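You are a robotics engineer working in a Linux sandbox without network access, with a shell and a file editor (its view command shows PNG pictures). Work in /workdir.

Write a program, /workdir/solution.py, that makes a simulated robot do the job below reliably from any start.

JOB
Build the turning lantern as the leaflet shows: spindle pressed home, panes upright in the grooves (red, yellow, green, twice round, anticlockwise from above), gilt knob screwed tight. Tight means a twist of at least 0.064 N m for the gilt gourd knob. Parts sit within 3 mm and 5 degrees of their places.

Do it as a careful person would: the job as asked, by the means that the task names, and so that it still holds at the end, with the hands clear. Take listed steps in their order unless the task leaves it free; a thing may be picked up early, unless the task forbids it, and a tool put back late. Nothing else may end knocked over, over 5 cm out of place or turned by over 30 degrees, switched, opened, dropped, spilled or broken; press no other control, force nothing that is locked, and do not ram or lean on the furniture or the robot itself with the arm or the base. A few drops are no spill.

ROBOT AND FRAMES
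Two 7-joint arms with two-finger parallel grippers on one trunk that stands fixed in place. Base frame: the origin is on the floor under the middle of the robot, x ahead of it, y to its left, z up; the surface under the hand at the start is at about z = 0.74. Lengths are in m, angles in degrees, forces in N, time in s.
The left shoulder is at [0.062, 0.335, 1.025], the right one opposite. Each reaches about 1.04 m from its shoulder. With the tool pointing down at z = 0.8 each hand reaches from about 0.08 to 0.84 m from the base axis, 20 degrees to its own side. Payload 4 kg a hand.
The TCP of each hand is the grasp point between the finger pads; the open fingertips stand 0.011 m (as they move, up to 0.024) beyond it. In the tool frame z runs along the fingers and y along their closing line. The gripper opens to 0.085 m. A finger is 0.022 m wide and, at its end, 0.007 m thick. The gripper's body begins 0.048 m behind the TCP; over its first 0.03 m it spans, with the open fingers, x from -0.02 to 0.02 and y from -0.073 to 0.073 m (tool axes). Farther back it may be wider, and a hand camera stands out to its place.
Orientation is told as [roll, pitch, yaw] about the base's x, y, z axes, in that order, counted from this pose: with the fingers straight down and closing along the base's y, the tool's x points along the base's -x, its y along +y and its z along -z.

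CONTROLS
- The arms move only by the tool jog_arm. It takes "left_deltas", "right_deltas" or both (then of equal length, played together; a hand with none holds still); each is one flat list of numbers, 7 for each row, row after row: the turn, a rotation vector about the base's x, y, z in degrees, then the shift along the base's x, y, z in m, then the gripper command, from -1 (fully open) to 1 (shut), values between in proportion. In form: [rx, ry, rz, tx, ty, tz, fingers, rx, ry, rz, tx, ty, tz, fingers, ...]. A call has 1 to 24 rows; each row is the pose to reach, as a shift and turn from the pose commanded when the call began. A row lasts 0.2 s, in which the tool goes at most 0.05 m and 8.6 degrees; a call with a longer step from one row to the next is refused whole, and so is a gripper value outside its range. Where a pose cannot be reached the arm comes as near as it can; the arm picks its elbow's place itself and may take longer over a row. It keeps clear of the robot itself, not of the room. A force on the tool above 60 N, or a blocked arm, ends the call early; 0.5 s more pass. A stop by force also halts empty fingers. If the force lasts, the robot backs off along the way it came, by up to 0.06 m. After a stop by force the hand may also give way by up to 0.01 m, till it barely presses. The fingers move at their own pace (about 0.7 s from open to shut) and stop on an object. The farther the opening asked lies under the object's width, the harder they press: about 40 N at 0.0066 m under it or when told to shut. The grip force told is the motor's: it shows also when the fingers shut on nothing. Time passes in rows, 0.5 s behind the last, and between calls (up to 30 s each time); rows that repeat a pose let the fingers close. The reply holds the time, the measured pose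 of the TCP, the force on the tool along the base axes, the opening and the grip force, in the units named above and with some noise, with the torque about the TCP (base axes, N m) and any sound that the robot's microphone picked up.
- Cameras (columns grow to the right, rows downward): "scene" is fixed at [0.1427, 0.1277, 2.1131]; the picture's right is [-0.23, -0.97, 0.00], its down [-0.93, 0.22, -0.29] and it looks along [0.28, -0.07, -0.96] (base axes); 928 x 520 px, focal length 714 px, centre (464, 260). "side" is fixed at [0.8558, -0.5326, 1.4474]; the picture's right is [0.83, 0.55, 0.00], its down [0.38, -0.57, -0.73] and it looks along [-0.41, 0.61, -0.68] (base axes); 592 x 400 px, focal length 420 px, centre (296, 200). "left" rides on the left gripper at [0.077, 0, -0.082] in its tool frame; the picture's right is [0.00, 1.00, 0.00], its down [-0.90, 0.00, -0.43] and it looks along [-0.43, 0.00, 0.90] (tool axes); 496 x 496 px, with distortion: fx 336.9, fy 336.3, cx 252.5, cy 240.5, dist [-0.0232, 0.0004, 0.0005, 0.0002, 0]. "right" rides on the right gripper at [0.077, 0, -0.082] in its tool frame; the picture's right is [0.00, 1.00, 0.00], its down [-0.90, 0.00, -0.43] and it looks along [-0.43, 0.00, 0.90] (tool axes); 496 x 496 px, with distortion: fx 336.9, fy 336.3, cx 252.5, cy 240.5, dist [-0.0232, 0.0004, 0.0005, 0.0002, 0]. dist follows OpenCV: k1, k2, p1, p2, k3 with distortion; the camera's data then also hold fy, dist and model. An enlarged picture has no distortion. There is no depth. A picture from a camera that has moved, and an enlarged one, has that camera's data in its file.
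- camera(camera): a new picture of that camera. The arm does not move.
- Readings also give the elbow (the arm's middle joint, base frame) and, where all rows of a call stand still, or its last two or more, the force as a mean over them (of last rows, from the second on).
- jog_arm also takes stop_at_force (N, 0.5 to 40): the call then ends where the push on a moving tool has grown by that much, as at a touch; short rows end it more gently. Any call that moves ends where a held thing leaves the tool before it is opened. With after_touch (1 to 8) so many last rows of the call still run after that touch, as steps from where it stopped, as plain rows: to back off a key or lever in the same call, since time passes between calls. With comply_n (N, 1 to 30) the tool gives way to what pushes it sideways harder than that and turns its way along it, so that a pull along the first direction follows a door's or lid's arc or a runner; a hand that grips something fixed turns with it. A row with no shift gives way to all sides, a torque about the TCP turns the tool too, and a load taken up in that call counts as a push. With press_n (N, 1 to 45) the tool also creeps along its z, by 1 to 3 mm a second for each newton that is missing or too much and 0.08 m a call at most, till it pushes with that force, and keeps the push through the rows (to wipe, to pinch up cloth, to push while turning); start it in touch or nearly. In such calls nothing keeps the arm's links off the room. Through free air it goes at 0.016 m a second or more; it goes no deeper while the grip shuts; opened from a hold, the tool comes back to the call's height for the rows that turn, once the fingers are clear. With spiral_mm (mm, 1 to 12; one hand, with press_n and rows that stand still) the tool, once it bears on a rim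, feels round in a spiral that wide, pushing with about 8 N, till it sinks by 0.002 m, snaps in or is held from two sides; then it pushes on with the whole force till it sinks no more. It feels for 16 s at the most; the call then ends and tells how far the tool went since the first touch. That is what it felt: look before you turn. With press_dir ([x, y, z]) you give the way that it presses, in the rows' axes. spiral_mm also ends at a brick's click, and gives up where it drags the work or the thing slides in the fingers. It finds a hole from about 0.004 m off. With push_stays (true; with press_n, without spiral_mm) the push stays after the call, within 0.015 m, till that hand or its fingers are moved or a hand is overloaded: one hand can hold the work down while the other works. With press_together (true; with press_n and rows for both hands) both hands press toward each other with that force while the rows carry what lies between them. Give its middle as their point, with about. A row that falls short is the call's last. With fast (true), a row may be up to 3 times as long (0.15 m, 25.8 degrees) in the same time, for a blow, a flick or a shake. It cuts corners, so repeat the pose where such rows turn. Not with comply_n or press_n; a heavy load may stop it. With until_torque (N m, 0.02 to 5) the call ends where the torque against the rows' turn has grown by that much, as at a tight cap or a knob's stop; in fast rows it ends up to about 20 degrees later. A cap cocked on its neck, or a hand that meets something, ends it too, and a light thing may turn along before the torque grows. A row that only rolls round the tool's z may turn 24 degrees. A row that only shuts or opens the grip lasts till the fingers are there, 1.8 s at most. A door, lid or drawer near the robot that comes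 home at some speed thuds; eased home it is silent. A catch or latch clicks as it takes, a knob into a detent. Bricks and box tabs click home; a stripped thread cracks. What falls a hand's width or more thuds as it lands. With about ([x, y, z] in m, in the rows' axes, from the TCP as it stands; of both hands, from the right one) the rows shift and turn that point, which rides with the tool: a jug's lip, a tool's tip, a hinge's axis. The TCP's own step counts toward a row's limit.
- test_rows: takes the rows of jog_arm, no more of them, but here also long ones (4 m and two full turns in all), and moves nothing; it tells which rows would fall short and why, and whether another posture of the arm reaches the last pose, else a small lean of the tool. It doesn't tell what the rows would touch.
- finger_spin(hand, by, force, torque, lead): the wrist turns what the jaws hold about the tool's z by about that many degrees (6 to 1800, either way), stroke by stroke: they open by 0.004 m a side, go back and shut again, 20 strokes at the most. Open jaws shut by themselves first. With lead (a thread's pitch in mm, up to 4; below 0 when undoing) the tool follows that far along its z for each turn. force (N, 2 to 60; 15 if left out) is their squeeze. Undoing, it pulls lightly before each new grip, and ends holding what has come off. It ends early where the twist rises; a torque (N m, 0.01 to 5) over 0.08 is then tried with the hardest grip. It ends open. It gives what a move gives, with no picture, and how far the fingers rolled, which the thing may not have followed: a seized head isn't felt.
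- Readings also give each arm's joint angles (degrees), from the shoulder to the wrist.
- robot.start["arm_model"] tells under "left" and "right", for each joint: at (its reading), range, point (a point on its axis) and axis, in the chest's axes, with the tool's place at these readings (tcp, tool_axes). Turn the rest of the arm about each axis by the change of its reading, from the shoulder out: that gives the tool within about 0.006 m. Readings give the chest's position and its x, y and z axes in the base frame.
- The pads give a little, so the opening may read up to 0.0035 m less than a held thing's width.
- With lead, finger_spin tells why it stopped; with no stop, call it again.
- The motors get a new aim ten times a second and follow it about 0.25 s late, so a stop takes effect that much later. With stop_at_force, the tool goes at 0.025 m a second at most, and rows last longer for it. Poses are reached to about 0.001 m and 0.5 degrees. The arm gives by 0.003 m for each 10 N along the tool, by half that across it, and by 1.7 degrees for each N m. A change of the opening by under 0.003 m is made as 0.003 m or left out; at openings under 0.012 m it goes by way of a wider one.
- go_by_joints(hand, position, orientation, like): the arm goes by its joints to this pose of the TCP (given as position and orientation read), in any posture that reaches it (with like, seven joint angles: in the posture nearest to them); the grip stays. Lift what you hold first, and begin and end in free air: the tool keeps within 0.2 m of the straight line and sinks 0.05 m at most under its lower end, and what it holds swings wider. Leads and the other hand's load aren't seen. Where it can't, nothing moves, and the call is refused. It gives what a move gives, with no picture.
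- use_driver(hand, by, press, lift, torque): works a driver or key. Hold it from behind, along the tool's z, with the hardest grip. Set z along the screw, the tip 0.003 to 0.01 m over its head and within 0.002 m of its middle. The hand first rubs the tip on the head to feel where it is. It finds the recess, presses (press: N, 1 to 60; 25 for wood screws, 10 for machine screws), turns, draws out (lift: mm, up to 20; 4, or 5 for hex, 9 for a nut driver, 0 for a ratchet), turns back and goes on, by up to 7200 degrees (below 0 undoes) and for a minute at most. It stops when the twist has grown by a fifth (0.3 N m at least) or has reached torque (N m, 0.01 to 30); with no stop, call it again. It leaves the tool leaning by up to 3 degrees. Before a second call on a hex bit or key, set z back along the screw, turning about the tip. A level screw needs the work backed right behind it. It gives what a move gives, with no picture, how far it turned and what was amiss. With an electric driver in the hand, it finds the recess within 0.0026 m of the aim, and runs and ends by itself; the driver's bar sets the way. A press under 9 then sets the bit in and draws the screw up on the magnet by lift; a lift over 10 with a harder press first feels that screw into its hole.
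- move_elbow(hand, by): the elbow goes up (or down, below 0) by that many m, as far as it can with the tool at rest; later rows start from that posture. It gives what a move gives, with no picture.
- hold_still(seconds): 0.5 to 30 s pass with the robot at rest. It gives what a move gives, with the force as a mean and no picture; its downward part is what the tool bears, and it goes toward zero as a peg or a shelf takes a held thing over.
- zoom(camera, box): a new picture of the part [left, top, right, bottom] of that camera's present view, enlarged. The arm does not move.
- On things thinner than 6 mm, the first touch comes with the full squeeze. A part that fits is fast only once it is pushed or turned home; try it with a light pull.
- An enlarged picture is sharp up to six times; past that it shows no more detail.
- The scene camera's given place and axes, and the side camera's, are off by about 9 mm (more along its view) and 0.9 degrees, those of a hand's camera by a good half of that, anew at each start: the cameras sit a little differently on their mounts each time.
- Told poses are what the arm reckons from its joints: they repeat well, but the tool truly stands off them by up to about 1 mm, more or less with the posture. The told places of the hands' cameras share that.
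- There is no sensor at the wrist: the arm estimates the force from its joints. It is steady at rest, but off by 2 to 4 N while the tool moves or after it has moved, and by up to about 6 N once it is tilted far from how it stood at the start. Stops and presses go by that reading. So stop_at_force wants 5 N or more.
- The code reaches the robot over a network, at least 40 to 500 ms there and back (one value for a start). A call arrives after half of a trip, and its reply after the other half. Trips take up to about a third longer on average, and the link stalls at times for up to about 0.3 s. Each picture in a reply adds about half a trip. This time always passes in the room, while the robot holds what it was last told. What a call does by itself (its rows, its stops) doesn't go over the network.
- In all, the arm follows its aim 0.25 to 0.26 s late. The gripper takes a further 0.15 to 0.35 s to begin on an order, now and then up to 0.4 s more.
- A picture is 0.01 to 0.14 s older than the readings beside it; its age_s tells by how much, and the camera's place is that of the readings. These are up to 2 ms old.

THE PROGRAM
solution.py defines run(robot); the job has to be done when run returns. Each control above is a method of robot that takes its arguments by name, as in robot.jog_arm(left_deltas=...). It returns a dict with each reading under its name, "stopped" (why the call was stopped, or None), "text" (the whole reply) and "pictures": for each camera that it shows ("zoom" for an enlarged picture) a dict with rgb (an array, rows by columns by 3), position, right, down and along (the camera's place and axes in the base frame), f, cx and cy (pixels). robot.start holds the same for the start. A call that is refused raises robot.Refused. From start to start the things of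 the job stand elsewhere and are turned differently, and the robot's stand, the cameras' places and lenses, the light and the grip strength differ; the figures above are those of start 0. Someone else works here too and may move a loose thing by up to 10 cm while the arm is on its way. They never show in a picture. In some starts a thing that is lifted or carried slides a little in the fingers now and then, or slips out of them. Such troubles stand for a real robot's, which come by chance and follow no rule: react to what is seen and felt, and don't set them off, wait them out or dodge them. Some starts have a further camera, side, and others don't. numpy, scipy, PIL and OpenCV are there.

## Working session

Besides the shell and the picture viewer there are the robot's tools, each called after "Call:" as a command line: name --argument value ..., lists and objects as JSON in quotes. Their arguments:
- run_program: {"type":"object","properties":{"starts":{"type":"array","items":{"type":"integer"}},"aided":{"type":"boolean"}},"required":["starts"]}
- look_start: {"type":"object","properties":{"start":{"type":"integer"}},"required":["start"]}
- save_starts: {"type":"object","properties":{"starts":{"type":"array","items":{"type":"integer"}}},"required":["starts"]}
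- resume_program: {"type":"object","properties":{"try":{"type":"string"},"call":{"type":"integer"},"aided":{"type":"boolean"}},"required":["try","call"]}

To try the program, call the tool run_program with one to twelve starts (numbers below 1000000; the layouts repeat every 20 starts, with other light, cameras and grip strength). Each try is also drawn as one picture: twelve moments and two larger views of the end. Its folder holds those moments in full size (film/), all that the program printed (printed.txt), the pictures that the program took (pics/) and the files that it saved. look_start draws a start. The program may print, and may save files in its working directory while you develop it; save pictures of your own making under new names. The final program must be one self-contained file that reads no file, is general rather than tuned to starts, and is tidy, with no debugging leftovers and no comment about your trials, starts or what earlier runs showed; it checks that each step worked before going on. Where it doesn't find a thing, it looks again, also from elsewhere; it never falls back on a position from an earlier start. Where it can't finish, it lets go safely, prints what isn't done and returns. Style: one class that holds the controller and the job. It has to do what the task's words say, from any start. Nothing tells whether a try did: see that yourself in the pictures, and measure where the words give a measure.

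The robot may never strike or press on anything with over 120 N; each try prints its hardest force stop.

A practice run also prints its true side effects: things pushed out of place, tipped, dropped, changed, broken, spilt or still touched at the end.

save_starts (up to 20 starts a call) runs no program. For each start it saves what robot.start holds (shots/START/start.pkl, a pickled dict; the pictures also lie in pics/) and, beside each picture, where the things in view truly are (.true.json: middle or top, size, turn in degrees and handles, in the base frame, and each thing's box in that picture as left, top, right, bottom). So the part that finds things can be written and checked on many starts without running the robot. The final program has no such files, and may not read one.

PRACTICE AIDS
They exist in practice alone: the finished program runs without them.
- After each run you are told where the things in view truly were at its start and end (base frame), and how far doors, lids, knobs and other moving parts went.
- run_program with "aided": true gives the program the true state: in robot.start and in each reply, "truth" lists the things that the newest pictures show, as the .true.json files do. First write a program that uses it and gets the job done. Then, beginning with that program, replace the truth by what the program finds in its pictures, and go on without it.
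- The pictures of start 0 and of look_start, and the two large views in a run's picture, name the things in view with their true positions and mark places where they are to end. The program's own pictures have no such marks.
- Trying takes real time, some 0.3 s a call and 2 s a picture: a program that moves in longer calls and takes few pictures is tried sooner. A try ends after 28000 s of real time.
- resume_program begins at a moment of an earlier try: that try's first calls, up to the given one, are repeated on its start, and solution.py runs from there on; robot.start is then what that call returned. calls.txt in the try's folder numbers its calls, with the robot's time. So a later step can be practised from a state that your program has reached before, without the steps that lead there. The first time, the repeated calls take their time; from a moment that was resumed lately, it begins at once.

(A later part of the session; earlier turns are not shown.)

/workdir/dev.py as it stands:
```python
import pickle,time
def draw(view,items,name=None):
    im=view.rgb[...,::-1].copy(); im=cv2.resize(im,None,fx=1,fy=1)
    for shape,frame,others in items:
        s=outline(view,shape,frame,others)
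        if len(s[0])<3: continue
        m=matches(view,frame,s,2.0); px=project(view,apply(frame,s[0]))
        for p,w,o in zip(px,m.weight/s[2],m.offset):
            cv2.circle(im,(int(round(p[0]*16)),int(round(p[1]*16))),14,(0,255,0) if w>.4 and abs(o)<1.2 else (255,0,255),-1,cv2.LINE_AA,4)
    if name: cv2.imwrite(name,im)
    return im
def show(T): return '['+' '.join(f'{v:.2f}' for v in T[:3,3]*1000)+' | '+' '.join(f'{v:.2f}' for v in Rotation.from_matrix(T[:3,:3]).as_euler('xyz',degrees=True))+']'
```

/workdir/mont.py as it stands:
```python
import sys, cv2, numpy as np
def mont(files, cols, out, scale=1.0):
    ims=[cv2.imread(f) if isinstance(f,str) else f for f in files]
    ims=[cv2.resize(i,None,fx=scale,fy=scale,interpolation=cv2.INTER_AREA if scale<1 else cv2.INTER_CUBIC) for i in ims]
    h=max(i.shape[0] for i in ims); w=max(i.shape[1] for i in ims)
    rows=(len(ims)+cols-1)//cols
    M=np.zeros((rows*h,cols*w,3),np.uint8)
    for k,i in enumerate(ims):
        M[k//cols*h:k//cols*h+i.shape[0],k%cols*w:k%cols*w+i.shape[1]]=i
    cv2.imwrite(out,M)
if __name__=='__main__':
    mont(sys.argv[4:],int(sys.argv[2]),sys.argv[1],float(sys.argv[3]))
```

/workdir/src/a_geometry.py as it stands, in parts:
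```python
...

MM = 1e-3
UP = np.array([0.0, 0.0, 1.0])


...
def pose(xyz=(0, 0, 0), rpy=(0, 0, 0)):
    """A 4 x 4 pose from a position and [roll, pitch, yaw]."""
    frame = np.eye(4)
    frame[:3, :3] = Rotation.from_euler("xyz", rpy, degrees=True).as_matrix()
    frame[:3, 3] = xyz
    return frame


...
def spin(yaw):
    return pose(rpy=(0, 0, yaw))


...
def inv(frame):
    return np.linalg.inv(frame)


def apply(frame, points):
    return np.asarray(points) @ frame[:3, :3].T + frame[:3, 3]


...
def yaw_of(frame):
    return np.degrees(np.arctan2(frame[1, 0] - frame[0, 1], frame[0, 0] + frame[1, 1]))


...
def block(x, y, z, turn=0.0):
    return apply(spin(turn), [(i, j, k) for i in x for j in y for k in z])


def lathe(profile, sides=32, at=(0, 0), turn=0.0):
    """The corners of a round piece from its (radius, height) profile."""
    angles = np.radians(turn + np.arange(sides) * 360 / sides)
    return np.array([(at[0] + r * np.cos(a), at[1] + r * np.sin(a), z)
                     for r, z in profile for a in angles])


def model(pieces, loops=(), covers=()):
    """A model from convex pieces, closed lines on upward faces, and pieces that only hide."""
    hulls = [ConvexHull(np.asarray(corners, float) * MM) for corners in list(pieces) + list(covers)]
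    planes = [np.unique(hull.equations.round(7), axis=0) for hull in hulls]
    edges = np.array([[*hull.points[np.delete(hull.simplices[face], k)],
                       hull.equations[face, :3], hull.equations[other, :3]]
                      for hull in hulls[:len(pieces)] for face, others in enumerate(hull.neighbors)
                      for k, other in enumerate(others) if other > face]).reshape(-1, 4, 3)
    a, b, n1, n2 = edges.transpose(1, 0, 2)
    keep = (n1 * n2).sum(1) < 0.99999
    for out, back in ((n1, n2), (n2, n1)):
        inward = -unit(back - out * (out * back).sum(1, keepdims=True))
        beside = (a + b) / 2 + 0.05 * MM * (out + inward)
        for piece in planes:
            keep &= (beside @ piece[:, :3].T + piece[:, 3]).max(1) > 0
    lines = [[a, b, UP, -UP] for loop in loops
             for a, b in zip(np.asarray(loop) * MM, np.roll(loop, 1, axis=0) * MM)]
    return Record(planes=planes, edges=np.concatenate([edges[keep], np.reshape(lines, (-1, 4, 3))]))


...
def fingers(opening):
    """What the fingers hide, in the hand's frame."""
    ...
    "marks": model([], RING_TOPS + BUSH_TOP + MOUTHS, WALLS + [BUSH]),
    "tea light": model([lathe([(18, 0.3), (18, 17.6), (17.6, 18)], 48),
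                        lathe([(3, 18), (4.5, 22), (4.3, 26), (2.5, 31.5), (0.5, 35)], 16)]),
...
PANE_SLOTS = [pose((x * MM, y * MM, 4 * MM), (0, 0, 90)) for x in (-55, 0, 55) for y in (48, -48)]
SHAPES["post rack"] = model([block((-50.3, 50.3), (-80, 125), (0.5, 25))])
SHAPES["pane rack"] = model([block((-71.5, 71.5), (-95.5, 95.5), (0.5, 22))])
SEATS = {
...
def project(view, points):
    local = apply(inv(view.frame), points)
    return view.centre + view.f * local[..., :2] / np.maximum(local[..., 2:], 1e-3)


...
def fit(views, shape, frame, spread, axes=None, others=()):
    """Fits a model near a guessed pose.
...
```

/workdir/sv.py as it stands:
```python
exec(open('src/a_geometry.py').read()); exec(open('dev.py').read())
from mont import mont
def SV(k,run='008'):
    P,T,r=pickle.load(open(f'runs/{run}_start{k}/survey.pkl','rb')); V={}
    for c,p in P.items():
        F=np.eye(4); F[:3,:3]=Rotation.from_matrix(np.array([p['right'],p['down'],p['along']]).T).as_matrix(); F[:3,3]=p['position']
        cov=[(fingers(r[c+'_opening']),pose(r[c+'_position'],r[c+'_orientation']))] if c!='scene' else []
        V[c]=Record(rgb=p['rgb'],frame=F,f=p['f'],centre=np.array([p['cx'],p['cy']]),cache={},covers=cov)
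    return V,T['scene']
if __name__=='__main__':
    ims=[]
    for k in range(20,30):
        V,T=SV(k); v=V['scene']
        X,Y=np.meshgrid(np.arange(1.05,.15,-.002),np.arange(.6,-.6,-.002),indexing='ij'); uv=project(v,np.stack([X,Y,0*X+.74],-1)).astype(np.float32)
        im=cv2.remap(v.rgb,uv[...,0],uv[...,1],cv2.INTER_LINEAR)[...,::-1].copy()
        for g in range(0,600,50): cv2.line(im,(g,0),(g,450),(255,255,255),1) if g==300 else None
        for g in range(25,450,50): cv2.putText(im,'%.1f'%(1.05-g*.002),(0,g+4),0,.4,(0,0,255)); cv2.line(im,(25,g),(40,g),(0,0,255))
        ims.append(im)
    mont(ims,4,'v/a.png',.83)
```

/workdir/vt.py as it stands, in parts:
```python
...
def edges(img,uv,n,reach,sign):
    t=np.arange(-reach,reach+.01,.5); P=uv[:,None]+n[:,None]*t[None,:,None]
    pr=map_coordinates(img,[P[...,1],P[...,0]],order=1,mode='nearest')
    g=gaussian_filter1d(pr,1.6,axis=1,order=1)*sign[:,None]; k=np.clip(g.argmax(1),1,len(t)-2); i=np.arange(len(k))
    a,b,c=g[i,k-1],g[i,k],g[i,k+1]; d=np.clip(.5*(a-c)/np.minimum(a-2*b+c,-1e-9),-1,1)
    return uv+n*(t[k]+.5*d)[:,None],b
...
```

View /workdir/v/a.png

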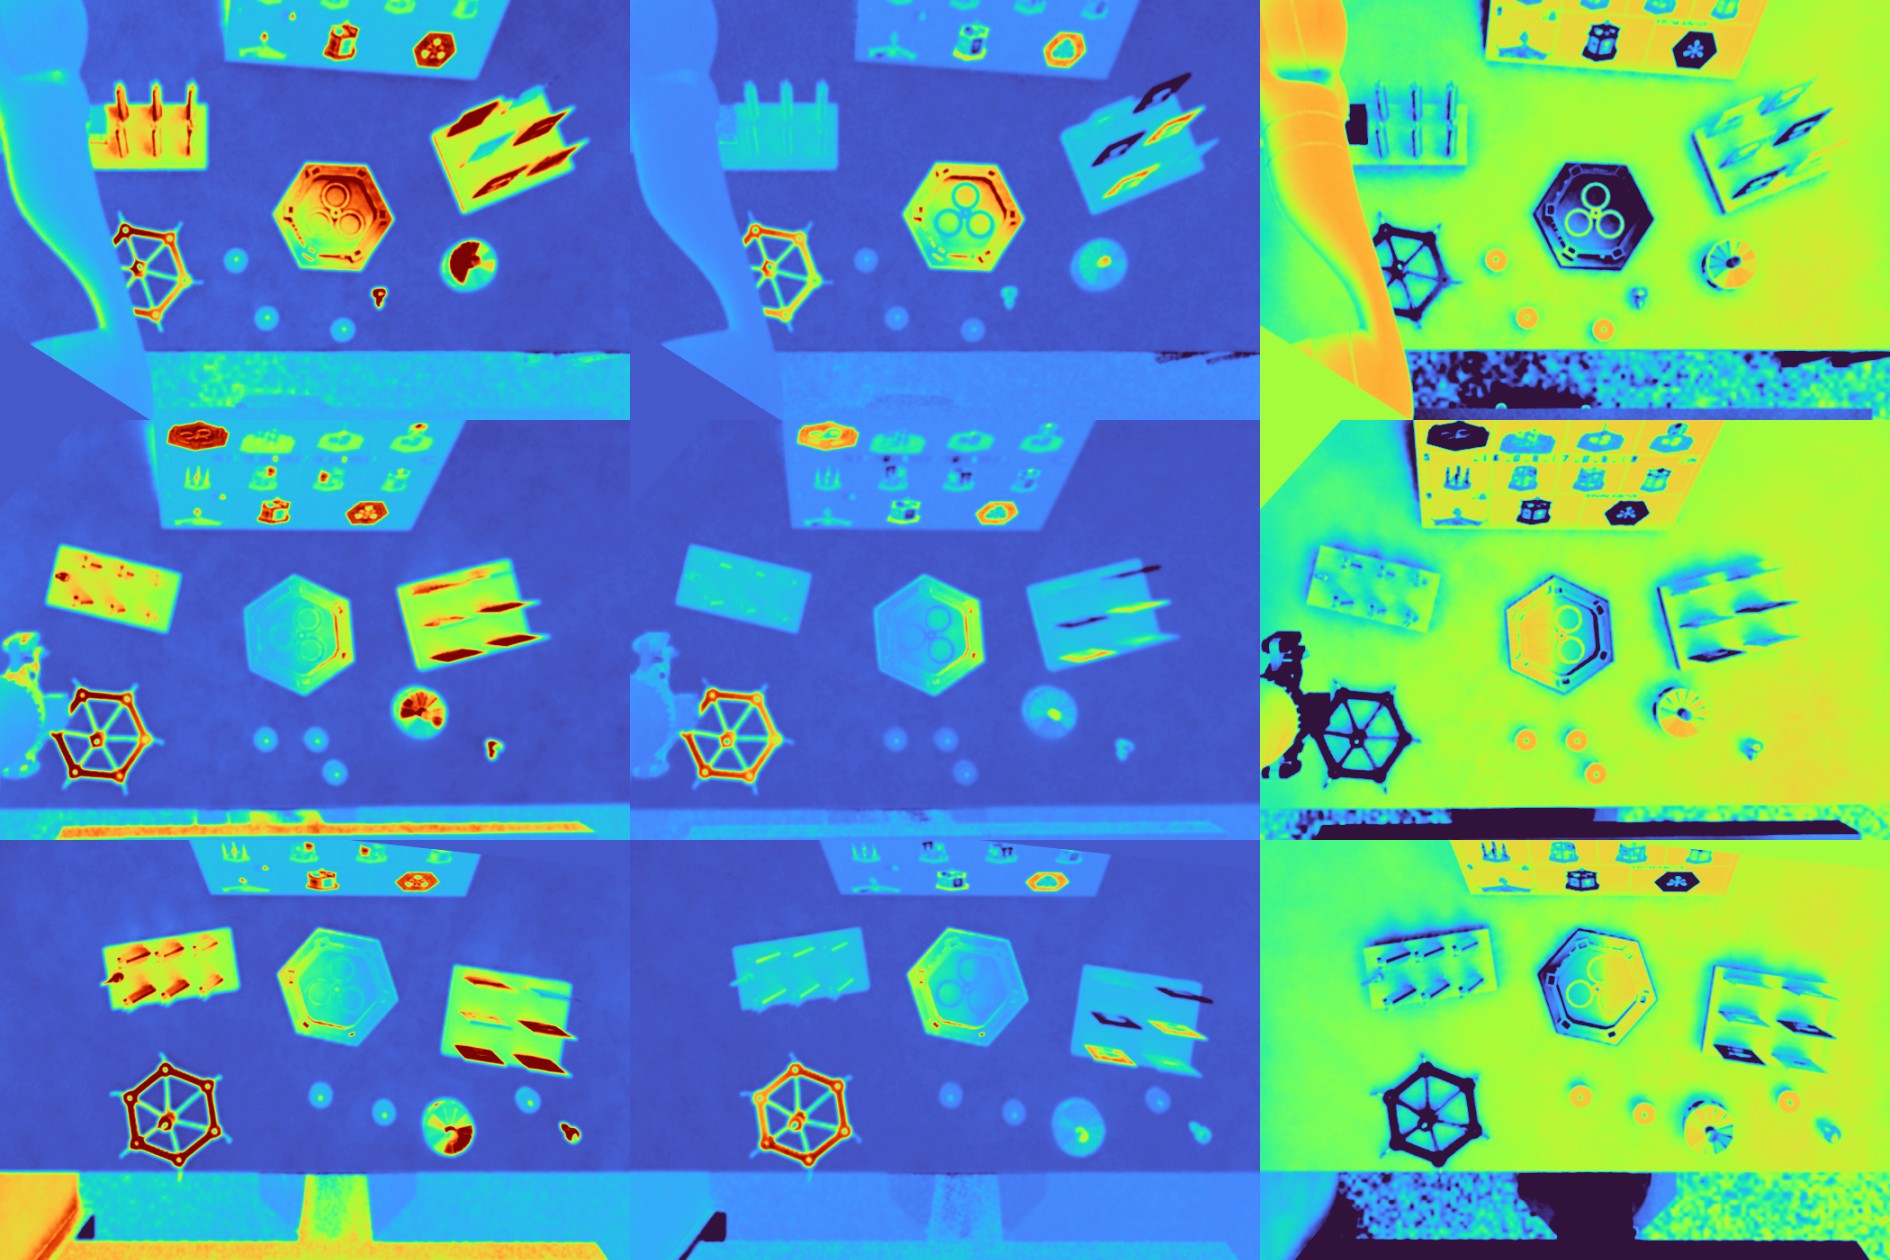

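```bash
cd /workdir; cat > src/b_colour.py <<'E'


# ---------------------------------------------------------------- finding things by colour

def ramp(values, low, high):
    return np.clip((values - low) / (high - low), 0, 1).astype(np.float32)


def ground(centre, half, step, height=0.0):
    """A level grid of points round a place, rows along x and columns along y."""
    x, y = (np.arange(c - h, c + h, step) for c, h in zip(centre, np.broadcast_to(half, 2)))
    return np.stack(np.meshgrid(x, y, [TABLE + height], indexing="ij"), -1)[:, :, 0]


def sampled(view, picture, points):
    pixels = np.clip(project(view, points), -9, 2000).astype(np.float32)
    return cv2.remap(picture, pixels[..., 0], pixels[..., 1], cv2.INTER_LINEAR)


def chroma(view):
    """log(R / B), log(R / G) and log(G) of each pixel."""
    red, green, blue = cv2.split(np.log(cv2.GaussianBlur(view.rgb.astype(np.float32), (0, 0), 0.7) + 8))
    return np.dstack([red - blue, red - green, green])


def table_tint(view, known=None):
    """The colour of the table in a view: the bluest that is common, or the nearest to a known one."""
    if known is None:
        values = sampled(view, chroma(view), ground((0.55, 0), (0.2, 0.55), 0.005)).reshape(-1, 3)
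    else:
        values = chroma(view)[::4, ::4].reshape(-1, 3)
    values = values[(values[:, 2] > 4.4) & (np.abs(values[:, 0] - values[:, 1]) < 0.25) & (values[:, 1] > -0.45)]
    if len(values) > 300:
        bluest = np.percentile(values[:, 0], 5) if known is None else known[0]
        values = values[np.abs(values[:, 0] - bluest) < 0.13]
    return np.median(values, axis=0) if len(values) > 300 else known


def colour_map(view, name):
    """How well each pixel fits a colour's name, from 0 to 1; "seen" leaves out the fingers."""
    if "seen" not in view.cache:
        warmth, redness, light = cv2.split(chroma(view) - view.tint.astype(np.float32))
        yellowness = warmth - redness
        seen = np.ones(light.shape, np.uint8)
        for shape, frame in view.covers:
            for corners in shape.corners:
                if apply(inv(view.frame) @ frame, corners)[:, 2].min() > 0.005:
                    pixels = np.clip(project(view, apply(frame, corners)), -5000, 5000)
                    cv2.fillConvexPoly(seen, cv2.convexHull(pixels.astype(np.int32)), 0)
        green = ramp(-redness, 0.15, 0.4) * ramp(yellowness, 0.1, 0.3)
        table = ramp(warmth, 0.2, 0.1) * (1 - green) * ramp(light, -1.3, -0.9)
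        lit = ramp(light, -2.2, -1.6)
        maps = {"seen": 1.0, "table": table, "solid": 1 - table, "green": green,
                "red": ramp(redness - 0.75 * yellowness, 0.12, 0.3),
                "warm": ramp(yellowness, 0.25, 0.45) * ramp(yellowness - 0.6 * redness, 0, 0.15) * (1 - green) * lit,
                "white": (1 - table) * ramp(light, -0.3, -0.05) * ramp(warmth, 0.8, 0.55)}
        maps["coloured"] = np.clip(maps["red"] + maps["warm"] + green, 0, 1)
        maps["not green"] = 1 - cv2.dilate(green, np.ones((7, 7), np.uint8))
        view.cache.update({key: (layer * seen).astype(np.float32) for key, layer in maps.items()})
    return view.cache[name]


def disc(radius, sides=24, turn=0.0):
    return lathe([(radius, 0)], sides, turn=turn)


def hexagon(radius):
    return disc(radius, 6, 30)


def box(x, y, margin=0.0):
    return block((x[0] - margin, x[1] + margin), (y[0] - margin, y[1] + margin), (0,))


def patches(height, yaws, *regions):
    """A colour template at a height: (colour, outline, hole, the share of that colour that is enough)."""
    return Record(height=height * MM, yaws=yaws, regions=regions)


def rack_patches(x, y, *more):
    return patches(23, range(-50, 51, 4), ("coloured", box(x, y, -3), box(x, y, -16), 1),
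                   ("warm", box(x, y), None, 0.45), ("table", box(x, y, 16), box(x, y, 4), 0.9), *more)


TEMPLATES = {
    "base": patches(15, range(0, 60, 4), ("solid", hexagon(99), None, 1), ("red", hexagon(99), None, 0.4),
                    ("solid", hexagon(99), hexagon(88), 1), ("table", hexagon(120), hexagon(107), 0.9)),
    "roof": patches(6, range(0, 60, 4), ("solid", hexagon(82), hexagon(70), 1),
                    ("red", hexagon(82), hexagon(70), 0.4), ("table", hexagon(62), hexagon(35), 0.6),
                    ("table", hexagon(108), hexagon(94), 0.8)),
    "post rack": rack_patches((-50, 50), (-80, 125), ("not green", box((-70, 70), (-80, 125)), None, 1)),
    "pane rack": rack_patches((-71, 71), (-95, 95)),
    "wheel": patches(38, [0], ("solid", disc(37), None, 1), ("warm", disc(37), disc(14), 0.55),
                     ("solid", disc(38), disc(28), 1), ("table", disc(58), disc(46), 0.85)),
    "tea light": patches(16, [0], ("white", disc(16), disc(6), 0.85), ("solid", disc(16), None, 1),
                         ("table", disc(32), disc(23), 0.9)),
    "knob": patches(13, [0], ("warm", disc(11), None, 0.8), ("table", disc(34), disc(25), 0.95)),
    "leaflet": patches(0, range(-24, 25, 2), ("white", box((3, 20), (-200, 200)), None, 0.7),
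                       ("solid", box((3, 20), (-205, 205)), None, 1),
                       ("table", box((-20, -3), (-200, 200)), None, 0.9),
                       ("table", box((0, 20), (-250, 250)), box((-9, 30), (-220, 220)), 0.9)),
}


def stencil(outline_mm, hole, yaw, step):
    """A kernel that averages over a turned outline, less its hole."""
    half = int(np.linalg.norm(outline_mm, axis=1).max() * MM / step) + 2
    kernel = np.zeros((2 * half + 1,) * 2, np.uint8)
    for corners, value in ((outline_mm, 1), (hole, 0)):
        if corners is not None:
            cells = (apply(spin(yaw), corners)[:, 1::-1] * MM / step + half) * 16
            cv2.fillConvexPoly(kernel, cv2.convexHull(cells.round().astype(np.int32)), value, shift=4)
    return kernel.astype(np.float32) / max(kernel.sum(), 1)


def spot(view, kind, centre=(0.55, 0), half=(0.42, 0.68), step=0.003, count=4):
    """The places near a centre that look most like a thing, as (score, pose), the best first."""
    template = TEMPLATES[kind]
    points = ground(centre, half, step, template.height)
    layers = {name: sampled(view, colour_map(view, name), points)
              for name in {"seen"} | {region[0] for region in template.regions}}
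    scores = np.ones((len(template.yaws),) + points.shape[:2], np.float32)
    for score, yaw in zip(scores, template.yaws):
        for name, outline_mm, hole, enough in template.regions:
            kernel = stencil(outline_mm, hole, yaw, step)
            share, seen = (cv2.filter2D(layers[key], -1, kernel, borderType=cv2.BORDER_CONSTANT)
                           for key in (name, "seen"))
            share = (share + 0.6 * enough * (1 - seen)) / enough
            score *= np.minimum(share, 0.95 + 0.05 * share * enough) * ramp(seen, 0.2, 0.5)
    best, found = scores.max(0), []
    size = np.linalg.norm(template.regions[0][1], axis=1).max() * MM
    for _ in range(count):
        cell = np.unravel_index(cv2.GaussianBlur(best, (0, 0), 0.7).argmax(), best.shape)
        yaw = template.yaws[scores[:, cell[0], cell[1]].argmax()]
        found.append((float(best[cell]), pose((*points[cell][:2], TABLE), (0, 0, yaw))))
        best[np.linalg.norm(points - points[cell], axis=2) < size + 0.018] = 0
    return sorted(found, key=lambda item: -item[0])
E
python3 - <<'E'
s=open('/workdir/src/a_geometry.py').read()
s=s.replace("MM = 1e-3\n","MM = 1e-3\nTABLE = 0.74\n")
s=s.replace("    return Record(planes=planes, edges=np.concatenate([edges[keep], np.reshape(lines, (-1, 4, 3))]))","    return Record(planes=planes, corners=[hull.points[hull.vertices] for hull in hulls],\n                  edges=np.concatenate([edges[keep], np.reshape(lines, (-1, 4, 3))]))")
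open('/workdir/src/a_geometry.py','w').write(s)
E
sed -i "1s/.*/exec(open('src\/a_geometry.py').read()); exec(open('src\/b_colour.py').read()); exec(open('dev.py').read())/" sv.py
cat > t4.py <<'E'
exec(open('sv.py').read().split("if __name__")[0])
for k in range(20,30):
    V,T=SV(k); t=time.time()
    for v in V.values(): v.tint=table_tint(v)
    print('start',k)
    for kind in TEMPLATES:
        n=4 if kind=='tea light' else 2
        print('  %-9s'%kind,' | '.join(c[0]+' '+' '.join('%.2f(%d,%d%s)'%(s,p[0,3]*1000,p[1,3]*1000,',%d'%yaw_of(p) if len(TEMPLATES[kind].yaws)>1 else '') if s>.3 else '-' for s,p in spot(v,kind,count=n)) for c,v in V.items()))
    print(time.time()-t)
E
python3 t4.py
```

```text
start 20
  base      s 0.99(487,-1,56) 0.32(397,331,52) | l 0.65(484,7,0) - | r 0.78(481,-1,56) -
  roof      s 0.67(397,316,48) 0.36(376,-10,43) | l 0.97(391,328,48) 0.34(445,97,43) | r 0.38(448,283,56) 0.34(415,-55,31)
  post rack s 0.60(580,-304,22) 0.56(613,247,-2) | l 0.76(616,304,-2) 0.37(667,157,29) | r 0.51(565,-295,22) 0.47(487,-25,22)
  pane rack s 0.88(592,-274,22) 0.47(634,301,-2) | l 0.56(637,337,2) 0.39(670,202,42) | r 0.74(580,-271,22) 0.53(484,-4,26)
  wheel     s 0.98(400,-217) 0.56(592,244) | l 0.62(406,-178) 0.61(526,-193) | r 0.98(397,-220) 0.56(565,-346)
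  tea light s 1.00(298,-16) 1.00(412,160) 0.99(319,109) 0.54(271,463) | l 0.99(409,163) 0.99(310,112) 0.53(460,355) 0.52(337,376) | r 0.86(406,163) 0.43(421,-199) 0.39(817,-235) 0.36(703,-271)
  knob      s 0.99(355,-76) 0.62(505,-220) | l 0.90(727,307) 0.89(727,226) | r 0.99(346,-73) 0.60(556,-367)
  leaflet   s 0.98(736,-31,-4) - | l - - | r - -
12.28408408164978
start 21
  base      s 0.98(661,-43,36) - | l - - | r 0.32(526,280,56) -
  roof      s 0.98(511,274,4) 0.31(571,-58,43) | l 0.97(499,280,0) - | r 0.49(514,298,0) 0.33(385,292,12)
  post rack s 0.82(697,229,9) 0.47(700,-301,-6) | l 0.75(682,241,9) 0.37(499,-280,6) | r 0.53(691,-310,-6) -
  pane rack s 0.71(721,-292,-6) 0.58(712,250,13) | l 0.55(697,274,9) 0.41(475,-265,2) | r 0.61(715,-295,-6) -
  wheel     s 0.99(463,-343) 0.61(763,-352) | l 0.58(673,337) 0.41(406,-244) | r 1.00(457,-346) 0.56(664,-358)
  tea light s 0.99(409,-13) 0.98(517,-7) 0.96(460,-205) 0.61(883,-133) | l 0.98(499,1) 0.88(439,-196) 0.84(394,-1) 0.49(496,355) | r 1.00(454,-202) 0.98(514,-1) 0.95(406,-4) 0.43(880,-94)
  knob      s 0.99(559,-214) 0.63(748,349) | l 0.76(538,-202) 0.72(778,244) | r 1.00(556,-211) 0.64(853,-184)
  leaflet   s 0.97(856,61,6) 0.38(442,-635,-12) | l - - | r - -
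12.063057661056519
start 22
  base      s 0.99(598,40,36) - | l - - | r 0.36(436,280,4) -
  roof      s 0.98(424,295,4) - | l 0.97(451,295,4) - | r 0.67(448,298,0) 0.34(535,199,24)
  post rack s 0.97(607,238,2) 0.54(553,-325,-6) | l 0.75(634,247,2) 0.35(598,97,-22) | r 0.54(574,-325,-6) 0.31(646,-190,50)
  pane rack s 0.83(577,-298,-6) 0.54(628,256,2) | l 0.57(652,277,2) 0.45(640,130,-26) | r 0.72(598,-304,-6) 0.35(625,-154,22)
  wheel     s 1.00(547,-124) 0.57(616,325) | l 0.58(640,340) 0.41(613,205) | r 0.81(568,-136) 0.56(553,-367)
  tea light s 1.00(436,1) 1.00(424,88) 0.99(367,-238) 0.56(763,-226) | l 0.98(451,85) 0.97(460,1) 0.76(394,-238) 0.53(388,331) | r 0.99(388,-238) 0.98(460,-1) 0.89(448,82) 0.58(784,-235)
  knob      s 0.99(709,-280) 0.70(691,670) | l 0.87(745,223) 0.67(742,154) | r 0.92(739,-280) 0.65(721,-178)
  leaflet   s 0.98(754,-28,-2) 0.31(820,187,-24) | l - - | r 0.31(784,-109,-2) -
12.039523601531982
start 23
  base      s 0.99(625,-31,40) - | l - - | r - -
  roof      s 0.99(442,352,56) 0.37(310,358,0) | l 0.98(439,349,56) - | r 0.48(442,337,52) 0.35(544,-112,31)
  post rack s 0.96(646,307,-13) 0.55(586,-310,-2) | l 0.82(643,307,-9) 0.36(685,160,34) | r 0.53(589,-304,-2) 0.31(664,-163,38)
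  pane rack s 0.77(610,-283,-2) 0.57(670,322,-9) | l 0.54(667,334,-9) 0.35(664,196,13) | r 0.74(610,-286,-2) 0.39(658,-157,-26)
  wheel     s 1.00(406,-76) 0.57(685,388) | l 0.67(409,-46) 0.57(637,403) | r 0.88(409,-94) 0.55(568,-349)
  tea light s 1.00(682,160) 1.00(409,-295) 0.99(466,55) 0.55(802,-211) | l 0.99(463,49) 0.84(406,-307) 0.44(808,178) 0.32(502,379) | r 1.00(412,-298) 0.98(466,46) 0.56(799,-211) 0.36(796,-172)
  knob      s 1.00(754,-295) 0.63(634,430) | l 0.90(760,229) 0.84(769,307) | r 0.99(766,-289) 0.61(502,358)
  leaflet   s 0.99(799,-16,-2) - | l - - | r 0.33(802,-85,-4) -
12.001849174499512
start 24
  base      s 0.94(493,55,36) - | l 0.82(505,55,36) - | r 0.61(511,37,36) -
  roof      s 0.96(328,382,56) - | l 0.97(343,385,56) 0.39(397,79,12) | r 0.36(547,-70,12) 0.34(412,109,0)
  post rack s 0.89(565,337,-13) 0.60(514,-247,13) | l 0.87(580,340,-13) 0.56(508,-229,6) | r 0.53(526,-253,13) 0.50(499,13,2)
  pane rack s 0.87(526,-211,13) 0.55(592,352,-13) | l 0.57(526,-199,6) 0.54(607,361,-13) | r 0.76(541,-229,13) 0.48(514,37,-2)
  wheel     s 0.99(370,-136) 0.57(547,-139) | l 0.58(406,-307) 0.56(484,-124) | r 0.97(388,-160) 0.59(412,292)
  tea light s 0.99(322,109) 0.98(268,-4) 0.96(322,25) 0.57(688,265) | l 0.98(331,112) 0.50(400,346) 0.50(280,361) - | r 0.51(211,-535) 0.45(844,-142) 0.39(643,-226) 0.34(766,-139)
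  knob      s 0.99(307,-265) 0.63(553,457) | l 0.91(682,352) 0.87(646,208) | r 1.00(322,-274) 0.76(613,-67)
  leaflet   s 0.96(670,73,-2) - | l - - | r - -
11.862669706344604
start 25
  base      s 0.97(634,-46,52) - | l - - | r 0.37(499,208,4) -
  roof      s 0.98(472,208,4) 0.32(526,-19,43) | l 0.98(487,226,4) - | r 0.68(484,223,8) 0.33(598,-157,19)
  post rack s 0.92(673,244,13) 0.57(649,-346,9) | l 0.76(688,277,18) 0.34(769,139,50) | r 0.56(658,-328,13) -
  pane rack s 0.79(664,-316,9) 0.66(685,274,13) | l 0.57(697,310,18) 0.42(724,172,-34) | r 0.71(676,-307,13) -
  wheel     s 0.99(415,-178) 0.57(628,322) | l 0.79(436,-127) 0.58(670,370) | r 0.98(433,-181) 0.56(646,-376)
  tea light s 1.00(424,-277) 1.00(541,-355) 0.99(454,28) 0.56(811,76) | l 0.92(469,40) 0.79(442,-277) 0.47(403,-217) 0.32(343,70) | r 1.00(439,-268) 1.00(556,-346) 0.93(469,40) 0.41(460,-160)
  knob      s 0.99(451,-28) 0.67(727,334) | l 1.00(466,-19) 0.71(808,157) | r 0.96(463,-19) 0.62(637,-400)
  leaflet   s 0.98(793,-112,-2) - | l - - | r - -
11.753458738327026
start 26
  base      s 0.99(520,73,31) - | l 0.83(514,73,28) - | r 0.57(520,49,31) -
  roof      s 0.98(349,316,28) 0.34(496,-16,40) | l 0.98(346,307,28) 0.36(532,-76,52) | r 0.34(427,22,0) 0.33(421,175,12)
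  post rack s 0.99(562,292,9) 0.48(352,-265,-22) | l 0.78(556,292,9) 0.43(406,-265,-9) | r 0.50(499,28,2) 0.49(394,-292,-18)
  pane rack s 0.75(376,-259,-22) 0.56(580,307,9) | l 0.52(388,-232,-9) 0.50(571,325,9) | r 0.71(379,-268,-22) 0.48(526,49,-6)
  wheel     s 1.00(313,7) 0.56(553,235) | l 0.61(430,-160) 0.57(550,385) | r 0.56(397,-340) 0.53(436,-232)
  tea light s 1.00(322,124) 0.99(247,127) 0.99(469,-85) 0.61(694,-208) | l 0.98(319,118) 0.90(466,-85) 0.51(316,373) 0.50(385,370) | r 0.99(472,-97) 0.55(691,-223) 0.51(205,-532) 0.42(817,-241)
  knob      s 0.99(625,-190) 0.63(586,421) | l 0.72(313,43) 0.67(631,166) | r 1.00(625,-199) 0.71(394,217)
  leaflet   s 0.98(700,-10,-6) 0.32(331,-572,-24) | l - - | r - -
10.184890985488892
start 27
  base      s 0.99(475,-28,4) - | l 0.68(457,-10,4) - | r 0.78(460,-22,4) -
  roof      s 0.56(322,253,43) 0.34(418,-112,43) | l 0.98(307,268,40) 0.38(466,88,8) | r 0.37(433,-121,40) 0.32(391,106,12)
  post rack s 0.55(553,211,9) 0.53(445,-361,-6) | l 0.85(535,256,13) 0.46(565,106,9) | r 0.56(436,-358,-6) 0.46(532,220,13)
  pane rack s 0.71(469,-337,-6) 0.44(562,253,13) | l 0.57(451,-289,-9) 0.52(505,283,13) | r 0.90(460,-334,-6) 0.50(460,-31,34)
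  wheel     s 0.98(304,-259) 0.58(649,535) | l 0.69(772,163) 0.57(523,352) | r 0.98(298,-259) 0.56(421,-391)
  tea light s 1.00(277,-58) 1.00(598,-181) 0.99(340,-91) 0.53(664,-256) | l 0.47(334,337) 0.31(475,349) - - | r 0.99(580,-175) 0.98(325,-85) 0.58(796,-259) 0.56(646,-250)
  knob      s 0.99(403,-184) 0.72(634,184) | l 0.86(385,-163) 0.81(532,97) | r 0.97(391,-175) 0.69(379,262)
  leaflet   s 0.98(664,-61,-2) - | l - - | r 0.43(643,-55,-2) -
9.725260972976685
start 28
  base      s 0.99(502,-40,12) - | l 0.55(514,-55,15) - | r 0.79(514,-49,12) -
  roof      s 0.98(337,379,8) - | l 0.98(346,364,8) 0.34(430,-10,0) | r 0.35(436,-124,0) 0.34(430,25,0)
  post rack s 0.85(529,322,-6) 0.52(394,-295,-6) | l 0.77(547,316,-6) 0.51(457,-301,-2) | r 0.56(451,-304,-6) 0.46(520,-70,18)
  pane rack s 0.80(418,-271,-6) 0.64(550,352,-6) | l 0.65(442,-271,-9) 0.59(568,346,-6) | r 0.87(430,-277,-6) 0.52(520,-55,-22)
  wheel     s 0.99(277,-151) 0.56(373,-325) | l 0.57(565,409) 0.55(478,-193) | r 0.66(298,-169) 0.65(517,223)
  tea light s 1.00(481,169) 1.00(361,166) 0.99(265,106) 0.59(712,-190) | l 0.99(370,145) 0.95(493,151) 0.55(271,85) 0.50(415,340) | r 0.85(490,169) 0.54(724,-196) 0.48(205,-529) 0.44(376,160)
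  knob      s 0.99(259,-280) 0.76(631,430) | l 0.87(616,163) 0.84(634,322) | r 1.00(271,-283) 0.61(292,-109)
  leaflet   s 0.99(706,4,0) - | l - - | r - -
9.726896286010742
start 29
  base      s 0.98(610,-10,48) - | l - - | r 0.37(403,244,36) -
  roof      s 0.98(394,262,40) - | l 0.97(406,271,40) 0.34(598,103,36) | r 0.48(415,253,40) 0.35(541,214,52)
  post rack s 0.97(643,238,9) 0.51(529,-310,-9) | l 0.74(655,259,9) 0.37(544,-259,-9) | r 0.53(550,-304,-9) 0.31(427,229,6)
  pane rack s 0.79(556,-286,-9) 0.55(622,250,9) | l 0.56(670,286,6) 0.34(670,139,-6) | r 0.73(574,-289,-9) 0.37(625,-160,-29)
  wheel     s 0.98(385,-190) 0.57(616,322) | l 0.58(652,352) 0.57(517,-283) | r 0.98(403,-199) 0.56(526,-346)
  tea light s 1.00(430,16) 0.99(403,-88) 0.99(421,-325) 0.54(775,-208) | l 0.97(439,22) 0.87(412,-88) 0.82(430,-328) 0.50(436,343) | r 0.98(421,-91) 0.97(448,7) 0.91(439,-325) 0.58(778,-211)
  knob      s 1.00(367,-397) 0.64(664,361) | l 0.82(766,247) 0.67(526,-178) | r 0.99(388,-391) 0.63(679,-199)
  leaflet   s 0.96(760,-10,-2) 0.32(802,-229,15) | l - - | r - -
9.705377340316772
```

```bash
cd /workdir; cat > t5.py <<'E'
exec(open('sv.py').read().split("if __name__")[0])
ims=[]
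for k in (20,24,26,27):
    V,T=SV(k); v=V['scene']; v.tint=table_tint(v); s,p=spot(v,'leaflet',count=1)[0]
    best=[]
    for W_,H in ((420,297),(430,300),(420,280),(440,310),(420,315)):
        M=model([block((0,2),(-W_/2,W_/2),(0,H))]); f=fit([v],M,p@pose(rpy=(0,25,0)),(8,12,0,0,20,2),p); best.append((f.support,W_,H,show(f.pose),M,f))
    best.sort(key=lambda b:-b[0]); print(k,[b[:4] for b in best[:2]]); ims.append(draw(v,[(best[0][4],best[0][5].pose,())]))
mont(ims,2,'v/a.png',.7)
E
python3 t5.py; python3 mont.py v/b.png 4 .9 runs/003_start0/{hub0,hub1,hub2,roof1}.png runs/004_start0/{knob0,knob1,knob2,wheel1}.png
```

```text
20 [(0.9539442613949566, 420, 297, '[735.06 -33.60 740.00 | -0.02 30.85 -4.36]'), (0.8820599142653084, 420, 280, '[735.02 -34.36 740.00 | -0.07 41.82 -4.42]')]
24 [(0.8647043079266985, 420, 280, '[668.78 70.96 740.00 | 0.14 34.68 -0.54]'), (0.8265278225143639, 420, 297, '[668.77 76.95 740.00 | 0.08 30.59 -0.60]')]
26 [(0.8863235919072519, 430, 300, '[699.24 -12.08 740.00 | 0.02 31.07 -5.72]'), (0.861075011840412, 420, 280, '[698.82 -15.90 740.00 | 0.04 35.80 -5.62]')]
27 [(0.8940976285753446, 420, 297, '[663.46 -61.21 740.00 | -0.06 32.49 -2.81]'), (0.8925997685981623, 420, 315, '[663.35 -59.07 740.00 | -0.01 25.85 -2.62]')]
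```

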